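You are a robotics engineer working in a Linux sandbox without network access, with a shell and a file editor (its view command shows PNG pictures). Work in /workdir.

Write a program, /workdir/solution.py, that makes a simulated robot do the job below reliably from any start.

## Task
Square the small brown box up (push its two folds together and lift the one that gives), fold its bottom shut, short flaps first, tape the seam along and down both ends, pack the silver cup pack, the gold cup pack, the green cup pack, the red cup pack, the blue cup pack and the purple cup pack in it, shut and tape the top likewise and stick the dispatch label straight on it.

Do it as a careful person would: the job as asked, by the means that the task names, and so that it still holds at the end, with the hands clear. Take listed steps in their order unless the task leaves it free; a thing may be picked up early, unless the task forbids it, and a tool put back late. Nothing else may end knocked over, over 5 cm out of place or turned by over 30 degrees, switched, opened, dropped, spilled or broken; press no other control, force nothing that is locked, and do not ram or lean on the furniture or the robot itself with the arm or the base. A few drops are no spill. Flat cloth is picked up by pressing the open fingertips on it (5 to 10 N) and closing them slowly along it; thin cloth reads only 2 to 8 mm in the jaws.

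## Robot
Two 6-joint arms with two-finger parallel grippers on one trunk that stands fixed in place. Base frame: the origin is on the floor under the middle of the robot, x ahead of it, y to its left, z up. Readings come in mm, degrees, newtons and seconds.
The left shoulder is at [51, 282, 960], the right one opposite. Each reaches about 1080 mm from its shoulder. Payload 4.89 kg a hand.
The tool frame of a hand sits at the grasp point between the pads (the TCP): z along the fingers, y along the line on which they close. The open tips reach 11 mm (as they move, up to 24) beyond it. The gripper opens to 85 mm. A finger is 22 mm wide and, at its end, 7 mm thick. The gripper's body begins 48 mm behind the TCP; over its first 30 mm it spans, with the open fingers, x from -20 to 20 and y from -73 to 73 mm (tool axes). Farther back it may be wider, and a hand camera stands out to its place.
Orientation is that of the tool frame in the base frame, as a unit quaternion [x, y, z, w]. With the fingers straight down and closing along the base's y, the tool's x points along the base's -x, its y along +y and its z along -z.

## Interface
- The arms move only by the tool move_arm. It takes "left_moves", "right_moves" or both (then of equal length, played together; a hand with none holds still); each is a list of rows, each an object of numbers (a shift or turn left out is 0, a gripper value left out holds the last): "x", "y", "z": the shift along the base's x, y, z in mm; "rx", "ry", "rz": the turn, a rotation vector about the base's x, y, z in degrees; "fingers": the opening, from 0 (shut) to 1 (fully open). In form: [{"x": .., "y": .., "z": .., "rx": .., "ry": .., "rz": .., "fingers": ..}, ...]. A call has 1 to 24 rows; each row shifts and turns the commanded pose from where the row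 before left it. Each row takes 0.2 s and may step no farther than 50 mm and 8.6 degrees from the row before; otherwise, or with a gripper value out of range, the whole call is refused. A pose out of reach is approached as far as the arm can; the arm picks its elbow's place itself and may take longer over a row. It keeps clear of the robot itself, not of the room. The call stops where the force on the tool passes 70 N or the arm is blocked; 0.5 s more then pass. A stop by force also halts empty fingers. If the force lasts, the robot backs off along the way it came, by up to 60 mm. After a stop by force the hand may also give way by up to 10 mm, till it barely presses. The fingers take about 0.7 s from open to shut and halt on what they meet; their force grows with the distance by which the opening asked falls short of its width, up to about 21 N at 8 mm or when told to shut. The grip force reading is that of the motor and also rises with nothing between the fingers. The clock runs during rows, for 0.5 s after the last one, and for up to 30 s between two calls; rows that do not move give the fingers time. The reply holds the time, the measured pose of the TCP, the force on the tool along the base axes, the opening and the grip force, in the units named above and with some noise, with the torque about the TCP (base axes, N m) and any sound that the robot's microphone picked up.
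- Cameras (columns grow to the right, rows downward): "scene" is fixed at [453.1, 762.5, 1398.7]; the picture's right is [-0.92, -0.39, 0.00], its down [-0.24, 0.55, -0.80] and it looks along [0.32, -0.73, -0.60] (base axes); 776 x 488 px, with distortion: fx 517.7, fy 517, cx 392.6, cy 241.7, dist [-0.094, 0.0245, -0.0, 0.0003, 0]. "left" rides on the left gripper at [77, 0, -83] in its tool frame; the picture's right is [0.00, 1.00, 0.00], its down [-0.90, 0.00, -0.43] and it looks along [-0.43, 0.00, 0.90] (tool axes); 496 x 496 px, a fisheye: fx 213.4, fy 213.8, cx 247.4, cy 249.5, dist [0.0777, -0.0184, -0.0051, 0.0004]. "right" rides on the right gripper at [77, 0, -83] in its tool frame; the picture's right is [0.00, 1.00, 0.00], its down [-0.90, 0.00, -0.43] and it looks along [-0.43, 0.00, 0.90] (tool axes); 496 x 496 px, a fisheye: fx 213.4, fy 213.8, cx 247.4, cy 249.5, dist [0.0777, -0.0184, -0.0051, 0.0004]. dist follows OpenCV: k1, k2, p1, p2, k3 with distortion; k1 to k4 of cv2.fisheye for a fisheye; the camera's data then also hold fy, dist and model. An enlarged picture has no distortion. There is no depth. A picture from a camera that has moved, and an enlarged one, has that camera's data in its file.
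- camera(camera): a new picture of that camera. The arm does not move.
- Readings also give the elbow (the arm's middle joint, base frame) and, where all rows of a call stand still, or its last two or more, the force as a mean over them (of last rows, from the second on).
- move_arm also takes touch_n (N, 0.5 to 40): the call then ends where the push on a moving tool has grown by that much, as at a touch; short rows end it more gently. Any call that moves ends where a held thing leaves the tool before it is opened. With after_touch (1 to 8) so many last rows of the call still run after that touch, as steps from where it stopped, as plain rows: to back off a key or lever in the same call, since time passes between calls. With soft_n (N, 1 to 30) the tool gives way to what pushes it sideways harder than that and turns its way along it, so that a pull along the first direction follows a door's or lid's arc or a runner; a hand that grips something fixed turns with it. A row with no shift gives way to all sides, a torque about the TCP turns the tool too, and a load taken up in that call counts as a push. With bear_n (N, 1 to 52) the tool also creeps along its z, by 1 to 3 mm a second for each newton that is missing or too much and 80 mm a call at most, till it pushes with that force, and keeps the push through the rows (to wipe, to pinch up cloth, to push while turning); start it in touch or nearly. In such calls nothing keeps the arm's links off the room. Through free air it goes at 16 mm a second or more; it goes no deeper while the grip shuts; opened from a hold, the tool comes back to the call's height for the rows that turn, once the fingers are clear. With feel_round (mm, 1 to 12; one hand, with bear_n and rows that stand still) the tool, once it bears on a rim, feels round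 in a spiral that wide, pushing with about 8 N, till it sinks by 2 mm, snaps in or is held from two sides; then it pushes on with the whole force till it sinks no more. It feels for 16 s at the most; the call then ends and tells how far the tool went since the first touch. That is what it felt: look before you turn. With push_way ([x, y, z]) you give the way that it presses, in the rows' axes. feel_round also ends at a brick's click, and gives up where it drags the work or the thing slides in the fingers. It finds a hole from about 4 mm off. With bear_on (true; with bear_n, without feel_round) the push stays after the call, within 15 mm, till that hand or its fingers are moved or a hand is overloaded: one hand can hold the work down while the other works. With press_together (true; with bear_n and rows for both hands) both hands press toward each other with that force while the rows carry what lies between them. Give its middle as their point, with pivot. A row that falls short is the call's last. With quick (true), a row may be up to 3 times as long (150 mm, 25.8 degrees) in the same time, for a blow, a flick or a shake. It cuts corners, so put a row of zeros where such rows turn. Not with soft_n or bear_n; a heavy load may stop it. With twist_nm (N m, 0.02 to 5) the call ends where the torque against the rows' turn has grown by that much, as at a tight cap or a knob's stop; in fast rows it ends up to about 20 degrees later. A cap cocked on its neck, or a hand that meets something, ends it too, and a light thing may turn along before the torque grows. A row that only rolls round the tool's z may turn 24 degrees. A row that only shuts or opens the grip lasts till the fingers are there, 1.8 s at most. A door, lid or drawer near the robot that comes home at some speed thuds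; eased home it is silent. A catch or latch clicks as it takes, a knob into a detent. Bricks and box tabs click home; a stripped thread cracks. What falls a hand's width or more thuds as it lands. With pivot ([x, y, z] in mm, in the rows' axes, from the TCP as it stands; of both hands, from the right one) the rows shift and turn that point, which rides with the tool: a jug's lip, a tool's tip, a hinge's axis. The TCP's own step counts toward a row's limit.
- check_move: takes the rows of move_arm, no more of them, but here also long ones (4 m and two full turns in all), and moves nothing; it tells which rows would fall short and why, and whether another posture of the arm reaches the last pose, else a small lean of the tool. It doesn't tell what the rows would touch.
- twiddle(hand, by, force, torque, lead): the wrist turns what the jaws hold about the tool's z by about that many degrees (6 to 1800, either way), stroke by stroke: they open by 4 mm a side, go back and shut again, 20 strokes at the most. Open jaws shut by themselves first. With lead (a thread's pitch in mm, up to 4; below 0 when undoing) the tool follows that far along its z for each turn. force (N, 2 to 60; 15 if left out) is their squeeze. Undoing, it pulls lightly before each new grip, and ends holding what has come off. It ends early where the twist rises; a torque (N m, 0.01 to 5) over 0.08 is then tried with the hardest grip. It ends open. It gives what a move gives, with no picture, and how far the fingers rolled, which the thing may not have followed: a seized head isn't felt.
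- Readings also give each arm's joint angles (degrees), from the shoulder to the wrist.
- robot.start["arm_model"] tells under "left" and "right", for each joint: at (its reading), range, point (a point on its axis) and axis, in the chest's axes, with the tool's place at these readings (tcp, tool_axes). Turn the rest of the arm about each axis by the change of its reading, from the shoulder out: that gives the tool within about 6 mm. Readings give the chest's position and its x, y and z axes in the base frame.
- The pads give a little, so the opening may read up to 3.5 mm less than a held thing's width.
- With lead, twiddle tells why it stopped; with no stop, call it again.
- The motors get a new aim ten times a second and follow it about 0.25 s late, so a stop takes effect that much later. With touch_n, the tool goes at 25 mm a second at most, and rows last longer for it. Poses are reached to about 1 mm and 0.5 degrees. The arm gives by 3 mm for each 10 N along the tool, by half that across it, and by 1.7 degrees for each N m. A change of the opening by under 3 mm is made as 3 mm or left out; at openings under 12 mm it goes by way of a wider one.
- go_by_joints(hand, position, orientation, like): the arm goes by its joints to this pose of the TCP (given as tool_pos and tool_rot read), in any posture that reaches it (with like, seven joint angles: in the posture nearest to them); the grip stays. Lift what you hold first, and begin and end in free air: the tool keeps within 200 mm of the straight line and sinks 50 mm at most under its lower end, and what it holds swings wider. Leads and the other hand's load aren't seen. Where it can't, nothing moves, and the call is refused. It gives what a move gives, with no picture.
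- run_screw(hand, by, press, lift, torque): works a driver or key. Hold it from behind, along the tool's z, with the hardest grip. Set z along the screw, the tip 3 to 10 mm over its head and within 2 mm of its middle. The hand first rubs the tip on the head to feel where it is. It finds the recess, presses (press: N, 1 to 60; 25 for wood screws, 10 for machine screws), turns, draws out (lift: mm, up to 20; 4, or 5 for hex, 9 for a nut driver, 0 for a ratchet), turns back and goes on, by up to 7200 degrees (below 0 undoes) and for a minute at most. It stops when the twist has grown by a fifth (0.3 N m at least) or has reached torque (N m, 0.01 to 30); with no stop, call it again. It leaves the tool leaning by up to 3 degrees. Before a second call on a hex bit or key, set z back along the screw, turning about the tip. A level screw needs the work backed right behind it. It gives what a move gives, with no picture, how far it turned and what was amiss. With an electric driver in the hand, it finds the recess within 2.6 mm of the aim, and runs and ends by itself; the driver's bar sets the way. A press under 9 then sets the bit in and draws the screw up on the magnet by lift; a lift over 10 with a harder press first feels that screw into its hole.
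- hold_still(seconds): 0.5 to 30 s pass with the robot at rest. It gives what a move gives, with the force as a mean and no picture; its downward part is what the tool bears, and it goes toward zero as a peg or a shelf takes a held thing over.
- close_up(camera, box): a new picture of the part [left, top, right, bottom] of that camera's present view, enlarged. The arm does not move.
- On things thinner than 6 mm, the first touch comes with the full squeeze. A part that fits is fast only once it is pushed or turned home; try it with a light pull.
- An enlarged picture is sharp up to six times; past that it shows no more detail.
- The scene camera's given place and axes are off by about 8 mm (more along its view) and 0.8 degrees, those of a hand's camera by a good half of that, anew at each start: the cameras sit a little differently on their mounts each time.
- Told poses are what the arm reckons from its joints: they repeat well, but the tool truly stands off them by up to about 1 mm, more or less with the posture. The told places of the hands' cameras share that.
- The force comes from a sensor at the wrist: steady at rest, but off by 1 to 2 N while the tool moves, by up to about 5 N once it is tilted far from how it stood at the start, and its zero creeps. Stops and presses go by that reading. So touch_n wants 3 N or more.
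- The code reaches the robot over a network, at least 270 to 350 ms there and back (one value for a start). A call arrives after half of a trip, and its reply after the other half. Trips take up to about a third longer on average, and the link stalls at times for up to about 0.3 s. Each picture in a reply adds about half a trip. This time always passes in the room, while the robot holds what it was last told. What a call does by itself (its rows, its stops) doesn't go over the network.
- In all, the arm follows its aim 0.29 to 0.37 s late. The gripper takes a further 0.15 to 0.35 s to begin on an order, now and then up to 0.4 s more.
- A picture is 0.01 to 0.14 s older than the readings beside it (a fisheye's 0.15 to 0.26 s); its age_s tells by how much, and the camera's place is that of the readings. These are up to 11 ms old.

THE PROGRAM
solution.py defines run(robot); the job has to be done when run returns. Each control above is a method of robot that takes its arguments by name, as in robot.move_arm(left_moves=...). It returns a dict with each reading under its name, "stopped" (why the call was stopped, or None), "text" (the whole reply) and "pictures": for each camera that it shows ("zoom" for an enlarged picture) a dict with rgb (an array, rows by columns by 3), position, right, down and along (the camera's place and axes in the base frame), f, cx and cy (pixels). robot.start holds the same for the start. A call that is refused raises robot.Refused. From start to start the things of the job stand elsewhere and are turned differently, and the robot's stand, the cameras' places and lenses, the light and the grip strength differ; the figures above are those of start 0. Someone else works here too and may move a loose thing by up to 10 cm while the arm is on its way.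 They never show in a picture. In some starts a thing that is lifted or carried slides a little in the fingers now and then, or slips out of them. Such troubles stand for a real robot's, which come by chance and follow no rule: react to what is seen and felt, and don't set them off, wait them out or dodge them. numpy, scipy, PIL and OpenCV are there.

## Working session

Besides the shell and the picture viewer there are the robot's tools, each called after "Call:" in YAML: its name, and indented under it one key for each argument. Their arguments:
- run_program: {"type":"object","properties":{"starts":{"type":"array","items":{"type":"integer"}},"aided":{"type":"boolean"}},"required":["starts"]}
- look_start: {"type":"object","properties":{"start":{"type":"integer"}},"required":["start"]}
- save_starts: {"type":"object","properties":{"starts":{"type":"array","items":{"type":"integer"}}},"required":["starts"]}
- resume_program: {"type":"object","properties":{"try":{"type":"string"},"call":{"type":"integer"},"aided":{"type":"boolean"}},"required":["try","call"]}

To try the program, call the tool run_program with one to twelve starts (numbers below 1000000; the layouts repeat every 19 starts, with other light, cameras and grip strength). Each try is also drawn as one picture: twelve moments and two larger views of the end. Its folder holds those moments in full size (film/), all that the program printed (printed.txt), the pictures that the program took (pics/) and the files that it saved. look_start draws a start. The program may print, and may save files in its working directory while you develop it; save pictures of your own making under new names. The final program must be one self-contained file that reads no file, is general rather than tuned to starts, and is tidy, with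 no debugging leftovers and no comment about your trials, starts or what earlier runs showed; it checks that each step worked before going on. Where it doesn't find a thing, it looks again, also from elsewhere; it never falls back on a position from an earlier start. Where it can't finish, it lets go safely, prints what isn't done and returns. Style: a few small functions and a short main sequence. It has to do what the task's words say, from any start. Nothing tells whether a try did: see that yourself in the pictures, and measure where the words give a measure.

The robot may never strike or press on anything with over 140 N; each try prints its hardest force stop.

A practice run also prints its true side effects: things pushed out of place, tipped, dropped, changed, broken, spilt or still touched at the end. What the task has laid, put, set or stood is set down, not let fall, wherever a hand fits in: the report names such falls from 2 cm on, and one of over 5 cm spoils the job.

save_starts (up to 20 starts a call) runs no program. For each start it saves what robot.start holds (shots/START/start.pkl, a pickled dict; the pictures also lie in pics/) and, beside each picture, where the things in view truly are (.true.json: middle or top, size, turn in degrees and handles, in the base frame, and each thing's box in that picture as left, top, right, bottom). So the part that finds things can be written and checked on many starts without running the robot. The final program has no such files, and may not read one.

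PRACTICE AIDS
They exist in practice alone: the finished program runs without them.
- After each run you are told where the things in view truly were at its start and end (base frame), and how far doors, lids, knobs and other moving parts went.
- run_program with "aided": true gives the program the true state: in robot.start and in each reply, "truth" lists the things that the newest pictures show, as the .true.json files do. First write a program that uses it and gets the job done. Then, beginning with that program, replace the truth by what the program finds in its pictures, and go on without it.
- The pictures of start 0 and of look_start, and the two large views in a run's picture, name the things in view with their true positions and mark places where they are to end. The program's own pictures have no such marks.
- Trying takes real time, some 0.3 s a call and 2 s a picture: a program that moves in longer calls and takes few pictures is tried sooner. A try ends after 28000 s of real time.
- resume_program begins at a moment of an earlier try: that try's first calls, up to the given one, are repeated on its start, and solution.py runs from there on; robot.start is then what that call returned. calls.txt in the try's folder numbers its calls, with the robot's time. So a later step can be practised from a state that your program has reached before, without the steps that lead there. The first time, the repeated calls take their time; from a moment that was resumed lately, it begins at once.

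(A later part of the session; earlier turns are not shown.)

Call:
run_program:
  starts: [22,24,25,26,28,30,33,35,36,37,38,46]
  aided: true

```text
start 22: the program ran to its end; ended at 982 s after 457 calls; force stops 0; side effects: none; picture: runs/038_start22/film.png
truly, at the start (base frame, mm): small brown box middle [765.0, 290.0, 742.0], turned -90.0 degrees; silver cup pack middle [612.0, -75.0, 774.0], turned -142.0 degrees; small brown box inside top [720.0, 290.0, 833.0], turned -90.0 degrees; gold cup pack middle [745.0, -95.0, 774.0], turned -90.0 degrees; green cup pack middle [824.0, -76.0, 774.0], turned 84.0 degrees; red cup pack middle [670.0, -216.0, 774.0], turned -145.0 degrees; blue cup pack middle [913.0, -230.0, 774.0], turned -174.0 degrees; purple cup pack middle [777.0, -171.0, 774.0], turned -98.0 degrees; dispatch label middle [940.0, -130.0, 815.0], turned -90.0 degrees; small brown box back bottom flap middle [669.0, 110.0, 752.0], turned to 0.0 degrees (shut 90.0, open 0.0); small brown box front bottom flap middle [669.0, 290.0, 742.0], turned to 0.0 degrees (shut 90.0, open 0.0); small brown box right bottom flap middle [673.0, 70.0, 745.0], turned to -0.0 degrees (shut 90.0, open 0.0); small brown box left bottom flap middle [673.0, 330.0, 749.0], turned to 0.0 degrees (shut 90.0, open 0.0); small brown box back wall middle [765.0, 110.0, 752.0], turned to 178.0 degrees (shut 90.0, open 0.0); small brown box right wall middle [765.0, 70.0, 745.0], turned to 2.0 degrees (shut 90.0, open 0.0); small brown box left wall middle [765.0, 330.0, 749.0], turned to 2.0 degrees (shut 90.0, open 0.0)
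truly, at the end (base frame, mm): small brown box middle [650.0, 219.0, 792.0], turned 35.0 degrees; dispatch label middle [676.0, 173.0, 845.0], turned -54.0 degrees; small brown box left top flap middle [634.0, 96.0, 839.0], turned to 89.9 degrees (shut 90.0, open 0.0); small brown box left wall middle [598.0, 69.0, 792.0], turned to 88.9 degrees (shut 90.0, open 0.0); small brown box front top flap middle [677.0, 182.0, 843.0], turned to 90.1 degrees (shut 90.0, open 0.0); small brown box back top flap middle [733.0, 109.0, 843.0], turned to 90.2 degrees (shut 90.0, open 0.0); small brown box right top flap middle [776.0, 195.0, 837.0], turned to 92.4 degrees (shut 90.0, open 0.0); small brown box back wall middle [760.0, 72.0, 792.0], turned to 91.1 degrees (shut 90.0, open 0.0); small brown box right wall middle [813.0, 222.0, 792.0], turned to 88.9 degrees (shut 90.0, open 0.0); red tape gun middle [793.0, 542.0, 769.0], turned -12.0 degrees
truly, parts that move: small brown box back bottom flap turns from 90 (shut) to 0 (open) degrees: 0 at the start, 0 to 90.4 on the way, 90 at the end; small brown box front bottom flap turns from 90 (shut) to 0 (open) degrees: 0 at the start, 0 to 90.4 on the way, 90 at the end; small brown box right bottom flap turns from 90 (shut) to 0 (open) degrees: -0 at the start, -0.6 to 154 on the way, 89.7 at the end; small brown box left bottom flap turns from 90 (shut) to 0 (open) degrees: 0 at the start, -1.9 to 157.5 on the way, 90 at the end; small brown box back wall turns from 90 (shut) to 0 (open) degrees: 178 at the start, 45 to 178 on the way, 91.1 at the end; small brown box right wall turns from 90 (shut) to 0 (open) degrees: 2 at the start, 2 to 135 on the way, 88.9 at the end; small brown box left wall turns from 90 (shut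) to 0 (open) degrees: 2 at the start, 2 to 135 on the way, 88.9 at the end; small brown box back top flap turns from 90 (shut) to 0 (open) degrees: 0 at the start, -0.3 to 90.3 on the way, 90.2 at the end

start 24: the program ran to its end; ended at 344 s after 162 calls; force stops 0; side effects: none; picture: runs/038_start24/film.png
truly, at the start (base frame, mm): small brown box middle [752.0, 251.0, 742.0], turned -90.0 degrees; silver cup pack middle [703.0, -103.0, 774.0], turned -166.0 degrees; small brown box inside top [707.0, 251.0, 833.0], turned -90.0 degrees; gold cup pack middle [838.0, -208.0, 774.0], turned 6.0 degrees; green cup pack middle [844.0, -101.0, 774.0], turned -126.0 degrees; red cup pack middle [675.0, -177.0, 774.0], turned -2.0 degrees; blue cup pack middle [740.0, -262.0, 774.0], turned -75.0 degrees; purple cup pack middle [838.0, -293.0, 774.0], turned -32.0 degrees; dispatch label middle [1008.0, -129.0, 815.0], turned -85.0 degrees; small brown box front bottom flap middle [655.0, 250.0, 742.0], turned to 0.0 degrees (shut 90.0, open 0.0); small brown box left bottom flap middle [659.0, 290.0, 749.0], turned to 0.0 degrees (shut 90.0, open 0.0); small brown box back bottom flap middle [657.0, 70.0, 752.0], turned to 0.0 degrees (shut 90.0, open 0.0); small brown box left wall middle [751.0, 291.0, 749.0], turned to 2.0 degrees (shut 90.0, open 0.0); small brown box back wall middle [753.0, 71.0, 752.0], turned to 178.0 degrees (shut 90.0, open 0.0); small brown box left top flap middle [844.0, 292.0, 749.0], turned to 0.0 degrees (shut 90.0, open 0.0); small brown box front top flap middle [848.0, 252.0, 742.0], turned to 0.0 degrees (shut 90.0, open 0.0)
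truly, at the end (base frame, mm): small brown box middle [651.0, 225.0, 881.0], turned -143.0 degrees; silver cup pack middle [703.0, -103.0, 774.0], turned -166.0 degrees; gold cup pack middle [838.0, -208.0, 774.0], turned 6.0 degrees; green cup pack middle [844.0, -101.0, 774.0], turned -126.0 degrees; red cup pack middle [675.0, -177.0, 774.0], turned -2.0 degrees; blue cup pack middle [740.0, -262.0, 774.0], turned -75.0 degrees; purple cup pack middle [838.0, -293.0, 774.0], turned -32.0 degrees; dispatch label middle [1008.0, -129.0, 815.0], turned -85.0 degrees; small brown box front bottom flap middle [673.0, 196.0, 959.0], turned to 53.5 degrees (shut 90.0, open 0.0); small brown box right bottom flap middle [635.0, 98.0, 924.0], turned to 95.0 degrees (shut 90.0, open 0.0); small brown box right wall middle [598.0, 71.0, 881.0], turned to 88.3 degrees (shut 90.0, open 0.0); small brown box back bottom flap middle [734.0, 104.0, 959.0], turned to 53.6 degrees (shut 90.0, open 0.0); small brown box left bottom flap middle [772.0, 202.0, 925.0], turned to 93.9 degrees (shut 90.0, open 0.0); small brown box back wall middle [756.0, 75.0, 881.0], turned to 91.7 degrees (shut 90.0, open 0.0); small brown box left wall middle [810.0, 229.0, 881.0], turned to 88.3 degrees (shut 90.0, open 0.0); small brown box right top flap middle [598.0, 72.0, 789.0], turned to -0.0 degrees (shut 90.0, open 0.0)
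truly, parts that move: small brown box front bottom flap turns from 90 (shut) to 0 (open) degrees: 0 at the start, 0 to 90.4 on the way, 53.5 at the end; small brown box left bottom flap turns from 90 (shut) to 0 (open) degrees: 0 at the start, -2.9 to 156.6 on the way, 93.9 at the end; small brown box back bottom flap turns from 90 (shut) to 0 (open) degrees: 0 at the start, 0 to 90.4 on the way, 53.6 at the end; small brown box left wall turns from 90 (shut) to 0 (open) degrees: 2 at the start, 2 to 135 on the way, 88.3 at the end; small brown box back wall turns from 90 (shut) to 0 (open) degrees: 178 at the start, 45 to 178 on the way, 91.7 at the end; small brown box left top flap turns from 90 (shut) to 0 (open) degrees: 0 at the start, 0 to 0 on the way, 0 at the end; small brown box front top flap turns from 90 (shut) to 0 (open) degrees: 0 at the start, 0 to 0.5 on the way, 0.5 at the end; small brown box back top flap turns from 90 (shut) to 0 (open) degrees: 0 at the start, 0 to 0 on the way, 0 at the end
Stopped, because the box is not where it was seen. Not done: tape the bottom, turn the box over, pack the cup packs, fold the top shut, tape the top, stick the label on.

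start 25: the program ran to its end; ended at 984 s after 458 calls; force stops 0; side effects: cups label is still touched; cups label does not stay where it was left; picture: runs/038_start25/film.png
truly, at the start (base frame, mm): small brown box middle [765.0, 290.0, 742.0], turned -90.0 degrees; silver cup pack middle [679.0, -92.0, 774.0], turned -90.0 degrees; small brown box inside top [720.0, 290.0, 833.0], turned -90.0 degrees; gold cup pack middle [745.0, -95.0, 774.0], turned -90.0 degrees; green cup pack middle [854.0, -76.0, 774.0], turned -6.0 degrees; red cup pack middle [607.0, -210.0, 774.0], turned 135.0 degrees; blue cup pack middle [738.0, -208.0, 774.0], turned 12.0 degrees; purple cup pack middle [872.0, -250.0, 774.0], turned -6.0 degrees; dispatch label middle [940.0, -130.0, 815.0], turned -90.0 degrees; small brown box back bottom flap middle [669.0, 110.0, 752.0], turned to 0.0 degrees (shut 90.0, open 0.0); small brown box front bottom flap middle [669.0, 290.0, 742.0], turned to 0.0 degrees (shut 90.0, open 0.0); small brown box left bottom flap middle [673.0, 330.0, 749.0], turned to 0.0 degrees (shut 90.0, open 0.0); small brown box back wall middle [765.0, 110.0, 752.0], turned to 178.0 degrees (shut 90.0, open 0.0); small brown box left wall middle [765.0, 330.0, 749.0], turned to 2.0 degrees (shut 90.0, open 0.0); small brown box back top flap middle [861.0, 110.0, 752.0], turned to 0.0 degrees (shut 90.0, open 0.0); small brown box front top flap middle [861.0, 290.0, 742.0], turned to 0.0 degrees (shut 90.0, open 0.0)
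truly, at the end (base frame, mm): small brown box middle [498.0, 108.0, 792.0], turned 76.0 degrees; dispatch label middle [583.0, -35.0, 1090.0], turned -118.0 degrees; small brown box left top flap middle [565.0, 4.0, 839.0], turned to 89.9 degrees (shut 90.0, open 0.0); small brown box left wall middle [555.0, -41.0, 792.0], turned to 88.7 degrees (shut 90.0, open 0.0); small brown box back top flap middle [632.0, 77.0, 843.0], turned to 90.2 degrees (shut 90.0, open 0.0); small brown box front top flap middle [542.0, 96.0, 843.0], turned to 90.1 degrees (shut 90.0, open 0.0); small brown box right top flap middle [609.0, 170.0, 839.0], turned to 89.9 degrees (shut 90.0, open 0.0); small brown box right wall middle [620.0, 215.0, 792.0], turned to 88.7 degrees (shut 90.0, open 0.0); small brown box back wall middle [677.0, 66.0, 793.0], turned to 91.3 degrees (shut 90.0, open 0.0); red tape gun middle [791.0, 536.0, 769.0], turned -14.0 degrees
truly, parts that move: small brown box back bottom flap turns from 90 (shut) to 0 (open) degrees: 0 at the start, 0 to 90.4 on the way, 90 at the end; small brown box front bottom flap turns from 90 (shut) to 0 (open) degrees: 0 at the start, 0 to 90.4 on the way, 90 at the end; small brown box left bottom flap turns from 90 (shut) to 0 (open) degrees: 0 at the start, -1.6 to 155.4 on the way, 90 at the end; small brown box back wall turns from 90 (shut) to 0 (open) degrees: 178 at the start, 45 to 178 on the way, 91.3 at the end; small brown box left wall turns from 90 (shut) to 0 (open) degrees: 2 at the start, 2 to 135 on the way, 88.7 at the end; small brown box back top flap turns from 90 (shut) to 0 (open) degrees: 0 at the start, -0.2 to 90.3 on the way, 90.2 at the end; small brown box front top flap turns from 90 (shut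) to 0 (open) degrees: 0 at the start, -0.7 to 90.3 on the way, 90.1 at the end; small brown box left top flap turns from 90 (shut) to 0 (open) degrees: 0 at the start, 0 to 104.2 on the way, 89.9 at the end
Stopped, because the label is not straight on the box. Not done: stick the label on.

start 26: the program ran to its end; ended at 972 s after 453 calls; force stops 0; side effects: none; picture: runs/038_start26/film.png
truly, at the start (base frame, mm): small brown box middle [765.0, 290.0, 742.0], turned -90.0 degrees; silver cup pack middle [660.0, -95.0, 774.0], turned -99.0 degrees; small brown box inside top [720.0, 290.0, 833.0], turned -90.0 degrees; gold cup pack middle [747.0, -85.0, 774.0], turned 149.0 degrees; green cup pack middle [865.0, -61.0, 774.0], turned -81.0 degrees; red cup pack middle [624.0, -207.0, 774.0], turned 36.0 degrees; blue cup pack middle [744.0, -206.0, 774.0], turned -19.0 degrees; purple cup pack middle [825.0, -215.0, 774.0], turned -81.0 degrees; dispatch label middle [940.0, -130.0, 815.0], turned -90.0 degrees; small brown box back bottom flap middle [669.0, 110.0, 752.0], turned to 0.0 degrees (shut 90.0, open 0.0); small brown box right bottom flap middle [673.0, 70.0, 745.0], turned to -0.0 degrees (shut 90.0, open 0.0); small brown box front bottom flap middle [669.0, 290.0, 742.0], turned to 0.0 degrees (shut 90.0, open 0.0); small brown box left bottom flap middle [673.0, 330.0, 749.0], turned to 0.0 degrees (shut 90.0, open 0.0); small brown box back wall middle [765.0, 110.0, 752.0], turned to 178.0 degrees (shut 90.0, open 0.0); small brown box right wall middle [765.0, 70.0, 745.0], turned to 2.0 degrees (shut 90.0, open 0.0); small brown box left wall middle [765.0, 330.0, 749.0], turned to 2.0 degrees (shut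 90.0, open 0.0)
truly, at the end (base frame, mm): small brown box middle [534.0, 154.0, 792.0], turned 63.0 degrees; dispatch label middle [576.0, 130.0, 845.0], turned -32.0 degrees; small brown box left top flap middle [576.0, 37.0, 839.0], turned to 89.9 degrees (shut 90.0, open 0.0); small brown box left wall middle [556.0, -4.0, 792.0], turned to 88.9 degrees (shut 90.0, open 0.0); small brown box back top flap middle [658.0, 94.0, 843.0], turned to 90.2 degrees (shut 90.0, open 0.0); small brown box front top flap middle [575.0, 133.0, 843.0], turned to 90.1 degrees (shut 90.0, open 0.0); small brown box right top flap middle [656.0, 190.0, 837.0], turned to 92.9 degrees (shut 90.0, open 0.0); small brown box right wall middle [677.0, 231.0, 792.0], turned to 88.9 degrees (shut 90.0, open 0.0); small brown box back wall middle [699.0, 73.0, 792.0], turned to 91.1 degrees (shut 90.0, open 0.0); red tape gun middle [790.0, 548.0, 769.0], turned -11.0 degrees
truly, parts that move: small brown box back bottom flap turns from 90 (shut) to 0 (open) degrees: 0 at the start, 0 to 90.4 on the way, 90 at the end; small brown box right bottom flap turns from 90 (shut) to 0 (open) degrees: -0 at the start, -0.6 to 154 on the way, 89.8 at the end; small brown box front bottom flap turns from 90 (shut) to 0 (open) degrees: 0 at the start, 0 to 90.4 on the way, 90 at the end; small brown box left bottom flap turns from 90 (shut) to 0 (open) degrees: 0 at the start, -2.1 to 158.2 on the way, 90 at the end; small brown box back wall turns from 90 (shut) to 0 (open) degrees: 178 at the start, 45 to 178 on the way, 91.1 at the end; small brown box right wall turns from 90 (shut) to 0 (open) degrees: 2 at the start, 2 to 135 on the way, 88.9 at the end; small brown box left wall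 turns from 90 (shut) to 0 (open) degrees: 2 at the start, 2 to 135 on the way, 88.9 at the end; small brown box back top flap turns from 90 (shut) to 0 (open) degrees: 0 at the start, -0.5 to 90.3 on the way, 90.2 at the end
Stopped, because the label is not straight on the box. Not done: stick the label on.

start 28: the program ran to its end; ended at 590 s after 278 calls; force stops 0; side effects: cup pack was dropped, not set down; green cup pack was let fall 20 cm into its place; picture: runs/038_start28/film.png
truly, at the start (base frame, mm): small brown box middle [771.0, 325.0, 742.0], turned -97.0 degrees; silver cup pack middle [704.0, -60.0, 774.0], turned -145.0 degrees; small brown box inside top [727.0, 330.0, 833.0], turned -97.0 degrees; gold cup pack middle [789.0, -72.0, 774.0], turned -81.0 degrees; green cup pack middle [907.0, -69.0, 774.0], turned -82.0 degrees; red cup pack middle [712.0, -161.0, 774.0], turned -114.0 degrees; blue cup pack middle [815.0, -154.0, 774.0], turned 159.0 degrees; purple cup pack middle [895.0, -155.0, 774.0], turned 9.0 degrees; dispatch label middle [1019.0, -60.0, 815.0], turned -81.0 degrees; small brown box front bottom flap middle [675.0, 336.0, 742.0], turned to 0.0 degrees (shut 90.0, open 0.0); small brown box left bottom flap middle [684.0, 376.0, 749.0], turned to 0.0 degrees (shut 90.0, open 0.0); small brown box back bottom flap middle [654.0, 158.0, 752.0], turned to 0.0 degrees (shut 90.0, open 0.0); small brown box right bottom flap middle [653.0, 118.0, 745.0], turned to -0.0 degrees (shut 90.0, open 0.0); small brown box left wall middle [776.0, 365.0, 749.0], turned to 2.0 degrees (shut 90.0, open 0.0); small brown box back wall middle [750.0, 147.0, 752.0], turned to 178.0 degrees (shut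 90.0, open 0.0); small brown box right wall middle [745.0, 106.0, 745.0], turned to 2.0 degrees (shut 90.0, open 0.0)
truly, at the end (base frame, mm): small brown box middle [709.0, 223.0, 792.0], turned 1.0 degrees; gold cup pack middle [722.0, 181.0, 778.0], turned -55.0 degrees; green cup pack middle [730.0, 76.0, 778.0], turned 116.0 degrees; red cup pack middle [712.0, -161.0, 774.0], turned -114.0 degrees; blue cup pack middle [815.0, -154.0, 774.0], turned 159.0 degrees; purple cup pack middle [895.0, -155.0, 774.0], turned 9.0 degrees; dispatch label middle [1019.0, -60.0, 815.0], turned -81.0 degrees; small brown box back top flap middle [714.0, 40.0, 889.0], turned to 1.1 degrees (shut 90.0, open 0.0); small brown box front top flap middle [709.0, 223.0, 889.0], turned to 0.3 degrees (shut 90.0, open 0.0); small brown box left top flap middle [581.0, 130.0, 885.0], turned to 1.2 degrees (shut 90.0, open 0.0); small brown box back wall middle [714.0, 39.0, 792.0], turned to 91.2 degrees (shut 90.0, open 0.0); small brown box left wall middle [580.0, 130.0, 792.0], turned to 88.8 degrees (shut 90.0, open 0.0); small brown box right top flap middle [843.0, 133.0, 885.0], turned to 0.0 degrees (shut 90.0, open 0.0); small brown box left bottom flap middle [625.0, 131.0, 746.0], turned to 90.1 degrees (shut 90.0, open 0.0)
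truly, parts that move: small brown box front bottom flap turns from 90 (shut) to 0 (open) degrees: 0 at the start, 0 to 90.4 on the way, 90.2 at the end; small brown box left bottom flap turns from 90 (shut) to 0 (open) degrees: 0 at the start, -2 to 155.1 on the way, 90.1 at the end; small brown box back bottom flap turns from 90 (shut) to 0 (open) degrees: 0 at the start, 0 to 90.4 on the way, 90.3 at the end; small brown box right bottom flap turns from 90 (shut) to 0 (open) degrees: -0 at the start, -0.7 to 155.4 on the way, 90.7 at the end; small brown box left wall turns from 90 (shut) to 0 (open) degrees: 2 at the start, 2 to 135 on the way, 88.8 at the end; small brown box back wall turns from 90 (shut) to 0 (open) degrees: 178 at the start, 45 to 178 on the way, 91.2 at the end; small brown box right wall turns from 90 (shut) to 0 (open) degrees: 2 at the start, 2 to 135 on the way, 88.8 at the end; small brown box left top flap turns from 90 (shut) to 0 (open) degrees: 0 at the start, 0 to 1.2 on the way, 1.2 at the end
Stopped, because the green cup pack is not to be seen. Not done: pack the cup packs, fold the top shut, tape the top, stick the label on.

start 30: the program ran to its end; ended at 672 s after 315 calls; force stops 0; side effects: none; picture: runs/038_start30/film.png
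truly, at the start (base frame, mm): small brown box middle [728.0, 224.0, 742.0], turned -85.0 degrees; silver cup pack middle [700.0, -181.0, 774.0], turned -50.0 degrees; small brown box inside top [684.0, 220.0, 833.0], turned -85.0 degrees; gold cup pack middle [794.0, -181.0, 774.0], turned -104.0 degrees; green cup pack middle [787.0, -273.0, 774.0], turned -151.0 degrees; red cup pack middle [695.0, -271.0, 774.0], turned 6.0 degrees; blue cup pack middle [876.0, -214.0, 774.0], turned -175.0 degrees; purple cup pack middle [886.0, -288.0, 774.0], turned -176.0 degrees; dispatch label middle [1004.0, -177.0, 815.0], turned -69.0 degrees; small brown box front bottom flap middle [632.0, 216.0, 742.0], turned to 0.0 degrees (shut 90.0, open 0.0); small brown box left bottom flap middle [632.0, 256.0, 749.0], turned to 0.0 degrees (shut 90.0, open 0.0); small brown box back bottom flap middle [648.0, 37.0, 752.0], turned to 0.0 degrees (shut 90.0, open 0.0); small brown box right bottom flap middle [656.0, -3.0, 745.0], turned to -0.0 degrees (shut 90.0, open 0.0); small brown box left wall middle [724.0, 264.0, 749.0], turned to 2.0 degrees (shut 90.0, open 0.0); small brown box back wall middle [744.0, 45.0, 752.0], turned to 178.0 degrees (shut 90.0, open 0.0)
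truly, at the end (base frame, mm): small brown box middle [692.0, 222.0, 792.0], turned 0.0 degrees; green cup pack middle [643.0, 66.0, 773.0], turned 90.0 degrees; red cup pack middle [596.0, 129.0, 781.0], turned 164.0 degrees; blue cup pack middle [698.0, 184.0, 769.0], turned -114.0 degrees; purple cup pack middle [886.0, -288.0, 774.0], turned -176.0 degrees; dispatch label middle [1004.0, -177.0, 815.0], turned -69.0 degrees; small brown box back top flap middle [693.0, 39.0, 889.0], turned to 0.1 degrees (shut 90.0, open 0.0); small brown box front top flap middle [692.0, 222.0, 889.0], turned to 0.8 degrees (shut 90.0, open 0.0); small brown box left top flap middle [570.0, 131.0, 884.0], turned to 12.5 degrees (shut 90.0, open 0.0); small brown box back wall middle [693.0, 39.0, 792.0], turned to 90.7 degrees (shut 90.0, open 0.0); small brown box left wall middle [561.0, 131.0, 792.0], turned to 89.3 degrees (shut 90.0, open 0.0); small brown box right top flap middle [824.0, 130.0, 885.0], turned to -0.0 degrees (shut 90.0, open 0.0); small brown box left bottom flap middle [606.0, 131.0, 746.0], turned to 90.0 degrees (shut 90.0, open 0.0); red tape gun middle [853.0, 523.0, 769.0], turned -26.0 degrees
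truly, parts that move: small brown box front bottom flap turns from 90 (shut) to 0 (open) degrees: 0 at the start, 0 to 90.5 on the way, 90.2 at the end; small brown box left bottom flap turns from 90 (shut) to 0 (open) degrees: 0 at the start, -2.3 to 157.7 on the way, 90 at the end; small brown box back bottom flap turns from 90 (shut) to 0 (open) degrees: 0 at the start, 0 to 90.4 on the way, 90.2 at the end; small brown box right bottom flap turns from 90 (shut) to 0 (open) degrees: -0 at the start, -0.2 to 155.5 on the way, 90.9 at the end; small brown box left wall turns from 90 (shut) to 0 (open) degrees: 2 at the start, 2 to 135 on the way, 89.3 at the end; small brown box back wall turns from 90 (shut) to 0 (open) degrees: 178 at the start, 45 to 178 on the way, 90.7 at the end; small brown box left top flap turns from 90 (shut) to 0 (open) degrees: 0 at the start, 0 to 23.8 on the way, 12.5 at the end; small brown box back top flap turns from 90 (shut) to 0 (open) degrees: 0 at the start, 0 to 0.8 on the way, 0.1 at the end
Stopped, because the blue cup pack is not to be seen. Not done: pack the cup packs, fold the top shut, tape the top, stick the label on.

start 33: the program ran to its end; ended at 987 s after 445 calls; force stops 0; side effects: none; picture: runs/038_start33/film.png
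truly, at the start (base frame, mm): small brown box middle [761.0, 327.0, 742.0], turned -94.0 degrees; silver cup pack middle [669.0, -92.0, 774.0], turned -117.0 degrees; small brown box inside top [716.0, 331.0, 833.0], turned -94.0 degrees; gold cup pack middle [780.0, -52.0, 774.0], turned -3.0 degrees; green cup pack middle [853.0, -52.0, 774.0], turned 92.0 degrees; red cup pack middle [633.0, -219.0, 774.0], turned -159.0 degrees; blue cup pack middle [715.0, -174.0, 774.0], turned -1.0 degrees; purple cup pack middle [892.0, -247.0, 774.0], turned 12.0 degrees; dispatch label middle [961.0, -125.0, 815.0], turned -66.0 degrees; small brown box back bottom flap middle [651.0, 155.0, 752.0], turned to 0.0 degrees (shut 90.0, open 0.0); small brown box front bottom flap middle [665.0, 334.0, 742.0], turned to 0.0 degrees (shut 90.0, open 0.0); small brown box back wall middle [747.0, 148.0, 752.0], turned to 178.0 degrees (shut 90.0, open 0.0); small brown box left bottom flap middle [672.0, 374.0, 749.0], turned to 0.0 degrees (shut 90.0, open 0.0); small brown box left wall middle [764.0, 367.0, 749.0], turned to 2.0 degrees (shut 90.0, open 0.0); small brown box back top flap middle [843.0, 141.0, 752.0], turned to 0.0 degrees (shut 90.0, open 0.0); small brown box front top flap middle [857.0, 320.0, 742.0], turned to 0.0 degrees (shut 90.0, open 0.0)
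truly, at the end (base frame, mm): small brown box middle [541.0, 161.0, 792.0], turned 61.0 degrees; dispatch label middle [585.0, 131.0, 845.0], turned -29.0 degrees; small brown box left top flap middle [579.0, 43.0, 839.0], turned to 89.9 degrees (shut 90.0, open 0.0); small brown box left wall middle [558.0, 3.0, 792.0], turned to 89.0 degrees (shut 90.0, open 0.0); small brown box back top flap middle [663.0, 97.0, 843.0], turned to 90.2 degrees (shut 90.0, open 0.0); small brown box right top flap middle [664.0, 193.0, 836.0], turned to 93.6 degrees (shut 90.0, open 0.0); small brown box front top flap middle [581.0, 139.0, 843.0], turned to 90.1 degrees (shut 90.0, open 0.0); small brown box right wall middle [686.0, 233.0, 792.0], turned to 89.0 degrees (shut 90.0, open 0.0); small brown box back wall middle [703.0, 75.0, 792.0], turned to 91.0 degrees (shut 90.0, open 0.0)
truly, parts that move: small brown box back bottom flap turns from 90 (shut) to 0 (open) degrees: 0 at the start, 0 to 90.4 on the way, 90 at the end; small brown box front bottom flap turns from 90 (shut) to 0 (open) degrees: 0 at the start, 0 to 90.4 on the way, 90 at the end; small brown box back wall turns from 90 (shut) to 0 (open) degrees: 178 at the start, 45 to 178 on the way, 91 at the end; small brown box left bottom flap turns from 90 (shut) to 0 (open) degrees: 0 at the start, -0.2 to 154.8 on the way, 90 at the end; small brown box left wall turns from 90 (shut) to 0 (open) degrees: 2 at the start, 2 to 135 on the way, 89 at the end; small brown box back top flap turns from 90 (shut) to 0 (open) degrees: 0 at the start, -0.9 to 90.3 on the way, 90.2 at the end; small brown box front top flap turns from 90 (shut) to 0 (open) degrees: 0 at the start, -1 to 90.5 on the way, 90.1 at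 the end; small brown box left top flap turns from 90 (shut) to 0 (open) degrees: 0 at the start, 0 to 104.2 on the way, 89.9 at the end
Stopped, because the label is not straight on the box. Not done: stick the label on.

start 35: the program ran to its end; ended at 519 s after 236 calls; force stops 0; side effects: none; picture: runs/038_start35/film.png
truly, at the start (base frame, mm): small brown box middle [738.0, 287.0, 742.0], turned -73.0 degrees; silver cup pack middle [715.0, -165.0, 774.0], turned 147.0 degrees; small brown box inside top [696.0, 274.0, 833.0], turned -73.0 degrees; gold cup pack middle [743.0, -66.0, 774.0], turned -115.0 degrees; green cup pack middle [977.0, -238.0, 774.0], turned -76.0 degrees; red cup pack middle [837.0, -112.0, 774.0], turned -15.0 degrees; blue cup pack middle [639.0, -84.0, 774.0], turned -174.0 degrees; purple cup pack middle [830.0, -206.0, 774.0], turned -13.0 degrees; dispatch label middle [950.0, -127.0, 815.0], turned -82.0 degrees; small brown box left bottom flap middle [638.0, 298.0, 749.0], turned to 0.0 degrees (shut 90.0, open 0.0); small brown box front bottom flap middle [646.0, 258.0, 742.0], turned to 0.0 degrees (shut 90.0, open 0.0); small brown box back bottom flap middle [700.0, 86.0, 752.0], turned to 0.0 degrees (shut 90.0, open 0.0); small brown box left wall middle [726.0, 325.0, 749.0], turned to 2.0 degrees (shut 90.0, open 0.0); small brown box right bottom flap middle [715.0, 49.0, 745.0], turned to -0.0 degrees (shut 90.0, open 0.0); small brown box back wall middle [792.0, 115.0, 752.0], turned to 178.0 degrees (shut 90.0, open 0.0); small brown box left top flap middle [814.0, 353.0, 749.0], turned to 0.0 degrees (shut 90.0, open 0.0)
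truly, at the end (base frame, mm): small brown box middle [709.0, 220.0, 792.0], turned -1.0 degrees; gold cup pack middle [743.0, -66.0, 774.0], turned -115.0 degrees; green cup pack middle [977.0, -238.0, 774.0], turned -76.0 degrees; red cup pack middle [837.0, -112.0, 774.0], turned -15.0 degrees; blue cup pack middle [639.0, -84.0, 774.0], turned -174.0 degrees; purple cup pack middle [830.0, -206.0, 774.0], turned -13.0 degrees; dispatch label middle [950.0, -127.0, 815.0], turned -82.0 degrees; small brown box back top flap middle [709.0, 37.0, 889.0], turned to 0.6 degrees (shut 90.0, open 0.0); small brown box front top flap middle [709.0, 220.0, 889.0], turned to 0.2 degrees (shut 90.0, open 0.0); small brown box left top flap middle [577.0, 130.0, 885.0], turned to 0.7 degrees (shut 90.0, open 0.0); small brown box back wall middle [709.0, 37.0, 792.0], turned to 90.8 degrees (shut 90.0, open 0.0); small brown box left wall middle [577.0, 130.0, 792.0], turned to 89.2 degrees (shut 90.0, open 0.0); small brown box right top flap middle [841.0, 127.0, 885.0], turned to -0.0 degrees (shut 90.0, open 0.0); small brown box left bottom flap middle [623.0, 130.0, 747.0], turned to 91.3 degrees (shut 90.0, open 0.0); small brown box back bottom flap middle [709.0, 82.0, 742.0], turned to 90.4 degrees (shut 90.0, open 0.0); red tape gun middle [801.0, 577.0, 769.0], turned -1.0 degrees
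truly, parts that move: small brown box left bottom flap turns from 90 (shut) to 0 (open) degrees: 0 at the start, -0.7 to 154.6 on the way, 91.3 at the end; small brown box front bottom flap turns from 90 (shut) to 0 (open) degrees: 0 at the start, 0 to 90.4 on the way, 90.2 at the end; small brown box back bottom flap turns from 90 (shut) to 0 (open) degrees: 0 at the start, 0 to 90.5 on the way, 90.4 at the end; small brown box left wall turns from 90 (shut) to 0 (open) degrees: 2 at the start, 2 to 135 on the way, 89.2 at the end; small brown box right bottom flap turns from 90 (shut) to 0 (open) degrees: -0 at the start, -0.8 to 158.8 on the way, 93.4 at the end; small brown box back wall turns from 90 (shut) to 0 (open) degrees: 178 at the start, 45 to 178 on the way, 90.8 at the end; small brown box left top flap turns from 90 (shut) to 0 (open) degrees: 0 at the start, 0 to 0.7 on the way, 0.7 at the end; small brown box front top flap turns from 90 (shut) to 0 (open) degrees: 0 at the start, 0 to 0.7 on the way, 0.2 at the end
Stopped, because the silver cup pack is not to be seen. Not done: pack the cup packs, fold the top shut, tape the top, stick the label on.

start 36: the program ran to its end; ended at 411 s after 192 calls; force stops 0; side effects: none; picture: runs/038_start36/film.png
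truly, at the start (base frame, mm): small brown box middle [769.0, 214.0, 742.0], turned -96.0 degrees; silver cup pack middle [650.0, -120.0, 774.0], turned 17.0 degrees; small brown box inside top [725.0, 219.0, 833.0], turned -96.0 degrees; gold cup pack middle [743.0, -124.0, 774.0], turned 19.0 degrees; green cup pack middle [824.0, -280.0, 774.0], turned -86.0 degrees; red cup pack middle [644.0, -245.0, 774.0], turned 14.0 degrees; blue cup pack middle [737.0, -233.0, 774.0], turned 152.0 degrees; purple cup pack middle [838.0, -190.0, 774.0], turned 93.0 degrees; dispatch label middle [945.0, -146.0, 815.0], turned -88.0 degrees; small brown box back bottom flap middle [653.0, 46.0, 752.0], turned to 0.0 degrees (shut 90.0, open 0.0); small brown box front bottom flap middle [673.0, 225.0, 742.0], turned to 0.0 degrees (shut 90.0, open 0.0); small brown box left bottom flap middle [682.0, 264.0, 749.0], turned to 0.0 degrees (shut 90.0, open 0.0); small brown box back wall middle [749.0, 35.0, 752.0], turned to 178.0 degrees (shut 90.0, open 0.0); small brown box left wall middle [774.0, 254.0, 749.0], turned to 2.0 degrees (shut 90.0, open 0.0)
truly, at the end (base frame, mm): small brown box middle [640.0, 226.0, 881.0], turned -144.0 degrees; silver cup pack middle [650.0, -120.0, 774.0], turned 17.0 degrees; small brown box inside top [694.0, 151.0, 926.0], turned -144.0 degrees; gold cup pack middle [743.0, -124.0, 774.0], turned 19.0 degrees; green cup pack middle [824.0, -280.0, 774.0], turned -86.0 degrees; red cup pack middle [644.0, -245.0, 774.0], turned 14.0 degrees; blue cup pack middle [737.0, -233.0, 774.0], turned 152.0 degrees; purple cup pack middle [838.0, -190.0, 774.0], turned 93.0 degrees; dispatch label middle [945.0, -146.0, 815.0], turned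 -88.0 degrees; small brown box right bottom flap middle [623.0, 99.0, 926.0], turned to 93.1 degrees (shut 90.0, open 0.0); small brown box right wall middle [586.0, 73.0, 881.0], turned to 89.0 degrees (shut 90.0, open 0.0); small brown box front bottom flap middle [667.0, 189.0, 932.0], turned to 90.3 degrees (shut 90.0, open 0.0); small brown box back bottom flap middle [719.0, 112.0, 932.0], turned to 90.4 degrees (shut 90.0, open 0.0); small brown box left bottom flap middle [762.0, 202.0, 925.0], turned to 94.6 degrees (shut 90.0, open 0.0); small brown box back wall middle [746.0, 75.0, 881.0], turned to 91.0 degrees (shut 90.0, open 0.0); small brown box left wall middle [799.0, 228.0, 881.0], turned to 89.0 degrees (shut 90.0, open 0.0)
truly, parts that move: small brown box back bottom flap turns from 90 (shut) to 0 (open) degrees: 0 at the start, 0 to 90.4 on the way, 90.4 at the end; small brown box front bottom flap turns from 90 (shut) to 0 (open) degrees: 0 at the start, -0.4 to 90.5 on the way, 90.3 at the end; small brown box left bottom flap turns from 90 (shut) to 0 (open) degrees: 0 at the start, -3.6 to 157.7 on the way, 94.6 at the end; small brown box back wall turns from 90 (shut) to 0 (open) degrees: 178 at the start, 45 to 178 on the way, 91 at the end; small brown box left wall turns from 90 (shut) to 0 (open) degrees: 2 at the start, 2 to 135 on the way, 89 at the end; small brown box back top flap turns from 90 (shut) to 0 (open) degrees: 0 at the start, 0 to 0 on the way, 0 at the end; small brown box front top flap turns from 90 (shut) to 0 (open) degrees: 0 at the start, 0 to 0.5 on the way, 0.5 at the end; small brown box left top flap turns from 90 (shut) to 0 (open) degrees: 0 at the start, 0 to 0 on the way, -0 at the end
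Stopped, because the box is not where it was seen. Not done: tape the bottom, turn the box over, pack the cup packs, fold the top shut, tape the top, stick the label on.

start 37: the program ran to its end; ended at 981 s after 440 calls; force stops 0; side effects: none; picture: runs/038_start37/film.png
truly, at the start (base frame, mm): small brown box middle [765.0, 340.0, 742.0], turned -90.0 degrees; silver cup pack middle [610.0, -33.0, 774.0], turned -158.0 degrees; small brown box inside top [720.0, 340.0, 833.0], turned -90.0 degrees; gold cup pack middle [745.0, -45.0, 774.0], turned -90.0 degrees; green cup pack middle [847.0, -21.0, 774.0], turned 43.0 degrees; red cup pack middle [684.0, -158.0, 774.0], turned -49.0 degrees; blue cup pack middle [767.0, -121.0, 774.0], turned 76.0 degrees; purple cup pack middle [840.0, -152.0, 774.0], turned 84.0 degrees; dispatch label middle [940.0, -80.0, 815.0], turned -90.0 degrees; small brown box back bottom flap middle [669.0, 160.0, 752.0], turned to 0.0 degrees (shut 90.0, open 0.0); small brown box front bottom flap middle [669.0, 340.0, 742.0], turned to 0.0 degrees (shut 90.0, open 0.0); small brown box right bottom flap middle [673.0, 120.0, 745.0], turned to -0.0 degrees (shut 90.0, open 0.0); small brown box left bottom flap middle [673.0, 380.0, 749.0], turned to 0.0 degrees (shut 90.0, open 0.0); small brown box back wall middle [765.0, 160.0, 752.0], turned to 178.0 degrees (shut 90.0, open 0.0); small brown box left wall middle [765.0, 380.0, 749.0], turned to 2.0 degrees (shut 90.0, open 0.0)
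truly, at the end (base frame, mm): small brown box middle [538.0, 157.0, 792.0], turned 61.0 degrees; dispatch label middle [582.0, 127.0, 845.0], turned -29.0 degrees; small brown box left top flap middle [578.0, 39.0, 839.0], turned to 89.9 degrees (shut 90.0, open 0.0); small brown box left wall middle [557.0, -2.0, 792.0], turned to 89.0 degrees (shut 90.0, open 0.0); small brown box back top flap middle [661.0, 93.0, 843.0], turned to 90.2 degrees (shut 90.0, open 0.0); small brown box front top flap middle [578.0, 135.0, 843.0], turned to 90.1 degrees (shut 90.0, open 0.0); small brown box right top flap middle [662.0, 189.0, 837.0], turned to 93.0 degrees (shut 90.0, open 0.0); small brown box right wall middle [683.0, 230.0, 792.0], turned to 89.0 degrees (shut 90.0, open 0.0); small brown box back wall middle [701.0, 71.0, 792.0], turned to 91.0 degrees (shut 90.0, open 0.0); red tape gun middle [789.0, 599.0, 769.0], turned -10.0 degrees
truly, parts that move: small brown box back bottom flap turns from 90 (shut) to 0 (open) degrees: 0 at the start, 0 to 90.4 on the way, 90 at the end; small brown box front bottom flap turns from 90 (shut) to 0 (open) degrees: 0 at the start, 0 to 90.4 on the way, 90 at the end; small brown box right bottom flap turns from 90 (shut) to 0 (open) degrees: -0 at the start, -1.1 to 154.5 on the way, 89.7 at the end; small brown box left bottom flap turns from 90 (shut) to 0 (open) degrees: 0 at the start, 0 to 156.3 on the way, 90 at the end; small brown box back wall turns from 90 (shut) to 0 (open) degrees: 178 at the start, 45 to 178 on the way, 91 at the end; small brown box left wall turns from 90 (shut) to 0 (open) degrees: 2 at the start, 2 to 135 on the way, 89 at the end; small brown box left top flap turns from 90 (shut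) to 0 (open) degrees: 0 at the start, 0 to 104.2 on the way, 89.9 at the end; small brown box back top flap turns from 90 (shut) to 0 (open) degrees: 0 at the start, -0.7 to 90.3 on the way, 90.2 at the end
Stopped, because the label is not straight on the box. Not done: stick the label on.

start 38: the program ran to its end; ended at 363 s after 163 calls; force stops 0; side effects: none; picture: runs/038_start38/film.png
truly, at the start (base frame, mm): small brown box middle [687.0, 269.0, 742.0], turned -75.0 degrees; silver cup pack middle [686.0, -85.0, 774.0], turned 174.0 degrees; small brown box inside top [644.0, 258.0, 833.0], turned -75.0 degrees; gold cup pack middle [975.0, -240.0, 774.0], turned 172.0 degrees; green cup pack middle [842.0, -99.0, 774.0], turned -93.0 degrees; red cup pack middle [664.0, -228.0, 774.0], turned -95.0 degrees; blue cup pack middle [749.0, -203.0, 774.0], turned -81.0 degrees; purple cup pack middle [829.0, -188.0, 774.0], turned -62.0 degrees; dispatch label middle [962.0, -104.0, 815.0], turned -86.0 degrees; small brown box front bottom flap middle [594.0, 245.0, 742.0], turned to 0.0 degrees (shut 90.0, open 0.0); small brown box left bottom flap middle [588.0, 284.0, 749.0], turned to 0.0 degrees (shut 90.0, open 0.0); small brown box back bottom flap middle [640.0, 71.0, 752.0], turned to 0.0 degrees (shut 90.0, open 0.0); small brown box left wall middle [677.0, 308.0, 749.0], turned to 2.0 degrees (shut 90.0, open 0.0); small brown box back wall middle [733.0, 95.0, 752.0], turned to 178.0 degrees (shut 90.0, open 0.0); small brown box left top flap middle [767.0, 332.0, 749.0], turned to 0.0 degrees (shut 90.0, open 0.0); small brown box front top flap middle [781.0, 294.0, 742.0], turned to 0.0 degrees (shut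 90.0, open 0.0)
truly, at the end (base frame, mm): small brown box middle [652.0, 226.0, 881.0], turned -143.0 degrees; silver cup pack middle [686.0, -85.0, 774.0], turned 174.0 degrees; gold cup pack middle [975.0, -240.0, 774.0], turned 172.0 degrees; green cup pack middle [842.0, -99.0, 774.0], turned -93.0 degrees; red cup pack middle [664.0, -228.0, 774.0], turned -95.0 degrees; blue cup pack middle [749.0, -203.0, 774.0], turned -81.0 degrees; purple cup pack middle [829.0, -188.0, 774.0], turned -62.0 degrees; dispatch label middle [962.0, -104.0, 815.0], turned -86.0 degrees; small brown box front bottom flap middle [674.0, 197.0, 959.0], turned to 53.6 degrees (shut 90.0, open 0.0); small brown box right bottom flap middle [637.0, 98.0, 926.0], turned to 92.3 degrees (shut 90.0, open 0.0); small brown box right wall middle [600.0, 72.0, 881.0], turned to 88.1 degrees (shut 90.0, open 0.0); small brown box back bottom flap middle [736.0, 106.0, 959.0], turned to 53.5 degrees (shut 90.0, open 0.0); small brown box left bottom flap middle [773.0, 204.0, 925.0], turned to 93.6 degrees (shut 90.0, open 0.0); small brown box back wall middle [758.0, 76.0, 881.0], turned to 91.9 degrees (shut 90.0, open 0.0); small brown box left wall middle [810.0, 231.0, 881.0], turned to 88.1 degrees (shut 90.0, open 0.0); small brown box right top flap middle [600.0, 72.0, 789.0], turned to -0.0 degrees (shut 90.0, open 0.0)
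truly, parts that move: small brown box front bottom flap turns from 90 (shut) to 0 (open) degrees: 0 at the start, -0.1 to 90.4 on the way, 53.6 at the end; small brown box left bottom flap turns from 90 (shut) to 0 (open) degrees: 0 at the start, -0.1 to 156.1 on the way, 93.6 at the end; small brown box back bottom flap turns from 90 (shut) to 0 (open) degrees: 0 at the start, 0 to 90.4 on the way, 53.5 at the end; small brown box left wall turns from 90 (shut) to 0 (open) degrees: 2 at the start, 2 to 135 on the way, 88.1 at the end; small brown box back wall turns from 90 (shut) to 0 (open) degrees: 178 at the start, 45 to 178 on the way, 91.9 at the end; small brown box left top flap turns from 90 (shut) to 0 (open) degrees: 0 at the start, 0 to 0 on the way, 0 at the end; small brown box front top flap turns from 90 (shut) to 0 (open) degrees: 0 at the start, 0 to 0.2 on the way, 0.2 at the end; small brown box back top flap turns from 90 (shut) to 0 (open) degrees: 0 at the start, 0 to 0 on the way, 0 at the end
Stopped, because the box is not where it was seen. Not done: tape the bottom, turn the box over, pack the cup packs, fold the top shut, tape the top, stick the label on.

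start 46: the program ran to its end; ended at 967 s after 462 calls; force stops 0; side effects: none; picture: runs/038_start46/film.png
truly, at the start (base frame, mm): small brown box middle [800.0, 281.0, 742.0], turned -105.0 degrees; silver cup pack middle [717.0, -67.0, 774.0], turned 119.0 degrees; small brown box inside top [757.0, 293.0, 833.0], turned -105.0 degrees; gold cup pack middle [763.0, -253.0, 774.0], turned -83.0 degrees; green cup pack middle [822.0, -76.0, 774.0], turned -58.0 degrees; red cup pack middle [641.0, -173.0, 774.0], turned 134.0 degrees; blue cup pack middle [780.0, -174.0, 774.0], turned -89.0 degrees; purple cup pack middle [883.0, -223.0, 774.0], turned -179.0 degrees; dispatch label middle [992.0, -115.0, 815.0], turned -65.0 degrees; small brown box back bottom flap middle [660.0, 134.0, 752.0], turned to 0.0 degrees (shut 90.0, open 0.0); small brown box right bottom flap middle [653.0, 94.0, 745.0], turned to -0.0 degrees (shut 90.0, open 0.0); small brown box front bottom flap middle [708.0, 307.0, 742.0], turned to 0.0 degrees (shut 90.0, open 0.0); small brown box back wall middle [752.0, 108.0, 752.0], turned to 178.0 degrees (shut 90.0, open 0.0); small brown box left bottom flap middle [722.0, 345.0, 749.0], turned to 0.0 degrees (shut 90.0, open 0.0)
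truly, at the end (base frame, mm): small brown box middle [539.0, 155.0, 792.0], turned 61.0 degrees; dispatch label middle [581.0, 127.0, 845.0], turned -29.0 degrees; small brown box left top flap middle [578.0, 37.0, 839.0], turned to 89.9 degrees (shut 90.0, open 0.0); small brown box left wall middle [557.0, -3.0, 792.0], turned to 88.7 degrees (shut 90.0, open 0.0); small brown box back top flap middle [661.0, 92.0, 843.0], turned to 90.2 degrees (shut 90.0, open 0.0); small brown box front top flap middle [579.0, 133.0, 843.0], turned to 90.1 degrees (shut 90.0, open 0.0); small brown box right top flap middle [662.0, 187.0, 838.0], turned to 91.6 degrees (shut 90.0, open 0.0); small brown box right wall middle [684.0, 228.0, 792.0], turned to 88.7 degrees (shut 90.0, open 0.0); small brown box back wall middle [702.0, 70.0, 792.0], turned to 91.3 degrees (shut 90.0, open 0.0); red tape gun middle [768.0, 533.0, 769.0], turned -11.0 degrees
truly, parts that move: small brown box back bottom flap turns from 90 (shut) to 0 (open) degrees: 0 at the start, 0 to 90.4 on the way, 90 at the end; small brown box right bottom flap turns from 90 (shut) to 0 (open) degrees: -0 at the start, -0.9 to 155.7 on the way, 89.7 at the end; small brown box front bottom flap turns from 90 (shut) to 0 (open) degrees: 0 at the start, 0 to 90.4 on the way, 90 at the end; small brown box back wall turns from 90 (shut) to 0 (open) degrees: 178 at the start, 45 to 178 on the way, 91.3 at the end; small brown box left bottom flap turns from 90 (shut) to 0 (open) degrees: 0 at the start, -2.1 to 157.2 on the way, 90 at the end; small brown box left wall turns from 90 (shut) to 0 (open) degrees: 2 at the start, 2 to 135 on the way, 88.7 at the end; small brown box back top flap turns from 90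 (shut) to 0 (open) degrees: 0 at the start, -0.9 to 90.3 on the way, 90.2 at the end; small brown box left top flap turns from 90 (shut) to 0 (open) degrees: 0 at the start, 0 to 104 on the way, 89.9 at the end
Stopped, because the label is not straight on the box. Not done: stick the label on.
```

```bash
cd /workdir/runs; for s in 22 26 25; do echo "--- $s"; sed -n '/STEP 8/,$p' 038_start$s/log.txt | cut -c1-170; done; for s in 33 37 46; do sed -n '/STEP 8/,$p' 038_start$s/log.txt | grep -E "pinched|snap|T#|locate"| cut -c1-120; done
```

```text
--- 22
== STEP 8 stick the label on #424 t=902
   locate white [ 942.4 -129.     0.1] 1.0
     T#427 dispatch label [940.0, -130.0, 815.0] -90.0 0
     T#427 label feeder [966.0, -130.0, 777.0] -90.0 0
label pinched 0 #430 t=916 | r e[1.5 0.2 5.5] F[5.3,1.3,9.2] w0.8
   snap label #434
     T#434 dispatch label [686.0, 180.0, 926.0] -55.0 35
dab #438 t=941 | l e[3.8 1.8 8.4] F[-1.1,-1.0,9.3] w53.8
dab #440 t=945 | l e[4.6 0.8 9.6] F[-1.7,-0.6,10.6] w51.9
dab #446 t=957 | l e[4.3 1.7 9.2] F[-0.6,-0.8,9.1] w51.9
dab #448 t=961 | l e[3.6 1.2 9.3] F[-2.4,-1.0,11.0] w51.9
dab #450 t=965 | l e[3.5 1.8 9.2] F[-1.2,-0.4,8.0] w51.5
   locate white [677.2 176.2  35.5] 0.87
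     T#456 dispatch label [676.0, 173.0, 845.0] -54.0 0
--- 26
== STEP 8 stick the label on #413 t=884
   locate white [ 941.9 -129.2    0. ] 1.0
     T#416 dispatch label [940.0, -130.0, 815.0] -90.0 0
     T#416 label feeder [966.0, -130.0, 777.0] -90.0 0
label pinched 0 #419 t=898 | r e[1.  0.1 5.6] F[6.1,-2.0,6.3] w1.4
   snap label #423
     T#423 dispatch label [686.0, 183.0, 925.0] -54.0 35
dab #427 t=922 | l e[-0.1  3.7  8.6] F[-0.5,0.3,10.6] w52.0
   ! #428 move_arm 922.8 stopped in row 2 (left hand): the held thing left the tool; the commanded pose is now the 
dab #430 t=928 | l e[ 0.6 -0.3  8.6] F[-1.9,0.4,16.9] w54.7
   ! #431 move_arm 929.2 stopped in row 2 (left hand): the held thing left the tool; the commanded pose is now the 
dab #437 t=941 | l e[ 0.5 -0.3  8.1] F[-2.4,0.6,16.2] w52.7
   ! #438 move_arm 942.6 stopped in row 2 (left hand): the held thing left the tool; the commanded pose is now the 
dab #440 t=946 | l e[ 0.5 -0.4  7.9] F[-2.6,1.0,18.0] w52.7
   ! #441 move_arm 947.6 stopped in row 2 (left hand): the held thing left the tool; the commanded pose is now the 
dab #443 t=951 | l e[ 0.6 -0.3  8.1] F[-2.6,1.4,18.7] w53.0
   locate white [729.6 171.1  12.3] 0.17
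     T#449 dispatch label [576.0, 130.0, 845.0] -32.0 0
TROUBLE the label is not straight on the box
     T#451 bbf=90 btf=90 bw=91 ftf=90 ltf=90 lw=89 rtf=93 rw=89 | in None None | front [534.0, 154.0, 792.0] 63.0 90
--- 25
== STEP 8 stick the label on #422 t=902
   locate white [ 942.1 -129.8    0.1] 1.0
     T#425 dispatch label [940.0, -130.0, 815.0] -90.0 0
     T#425 label feeder [966.0, -130.0, 777.0] -90.0 0
label pinched 0 #428 t=915 | r e[ 3.4 -0.1  5.1] F[7.5,-0.6,6.4] w0.5
   snap label #432
     T#432 dispatch label [685.0, 180.0, 926.0] -55.0 35
dab #436 t=940 | l e[ 0.2 -1.8  9.2] F[-1.5,-2.5,8.5] w52.0
dab #438 t=944 | l e[ 0.8 -1.7 10.2] F[-0.7,-2.5,9.0] w52.0
dab #444 t=956 | l e[ 1.1 -1.2  8.6] F[-0.5,-1.2,7.8] w52.0
dab #446 t=960 | l e[ 0.7 -1.3  8.6] F[-0.5,-1.5,7.4] w52.0
dab #448 t=964 | l e[ 0.2 -1.7  8.9] F[-0.7,-1.4,7.4] w52.0
   locate white [651.3 134.2  54.6] 0.19
     T#454 dispatch label [587.0, -30.0, 1092.0] -150.0 103
TROUBLE the label is not straight on the box
     T#456 bbf=90 btf=90 bw=91 ftf=90 rtf=90 rw=89 | in None None | front [498.0, 108.0, 792.0] 76.0 90
   locate white [ 963.5 -123.1   24.4] 0.98
     T#412 dispatch label [961.0, -125.0, 815.0] -66.0 0
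     T#412 label feeder [985.0, -114.0, 777.0] -66.0 0
label pinched 0 #415 t=916 | r e[2.3 1.3 5.4] F[3.4,0.6,7.8] w0.3
   snap label #419
     T#419 dispatch label [685.0, 183.0, 925.0] -55.0 35
   locate white [724.6 167.1   9.8] 0.15
     T#441 dispatch label [585.0, 131.0, 845.0] -29.0 0
     T#443 bbf=90 btf=90 bw=91 ftf=90 rtf=94 rw=89 | in None None | front [541.0, 161.0, 792.0] 61.0 90
   locate white [941.1 -78.8  -0. ] 0.98
     T#407 dispatch label [940.0, -80.0, 815.0] -90.0 0
     T#407 label feeder [966.0, -80.0, 777.0] -90.0 0
label pinched 0 #410 t=910 | r e[ 1.6 -0.1  7.3] F[6.7,-0.1,7.0] w0.3
   snap label #414
     T#414 dispatch label [684.0, 184.0, 927.0] -54.0 35
     T#414 label feeder [966.0, -80.0, 777.0] -90.0 0
   locate white [727.3 190.2  21.9] 0.15
     T#436 dispatch label [582.0, 127.0, 845.0] -29.0 0
     T#438 bbf=90 btf=90 bw=91 ftf=90 ltf=90 lw=89 rtf=93 rw=89 | in None None | front [538.0, 157.0, 792.0] 61.0 90
   locate white [ 992.  -115.8   25.4] 0.96
     T#429 dispatch label [992.0, -115.0, 815.0] -65.0 0
     T#429 label feeder [1016.0, -104.0, 777.0] -65.0 0
label pinched 0 #432 t=900 | r e[1.6 0.7 5.3] F[4.9,1.0,10.9] w1.2
   snap label #436
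     T#436 dispatch label [688.0, 185.0, 925.0] -55.0 35
   locate white [721.6 139.2  71.3] 0.41
     T#458 dispatch label [581.0, 127.0, 845.0] -29.0 0
     T#460 bbf=90 btf=90 bw=91 ftf=90 ltf=90 rtf=92 rw=89 | in None None | front [539.0, 155.0, 792.0] 61.0 90
```

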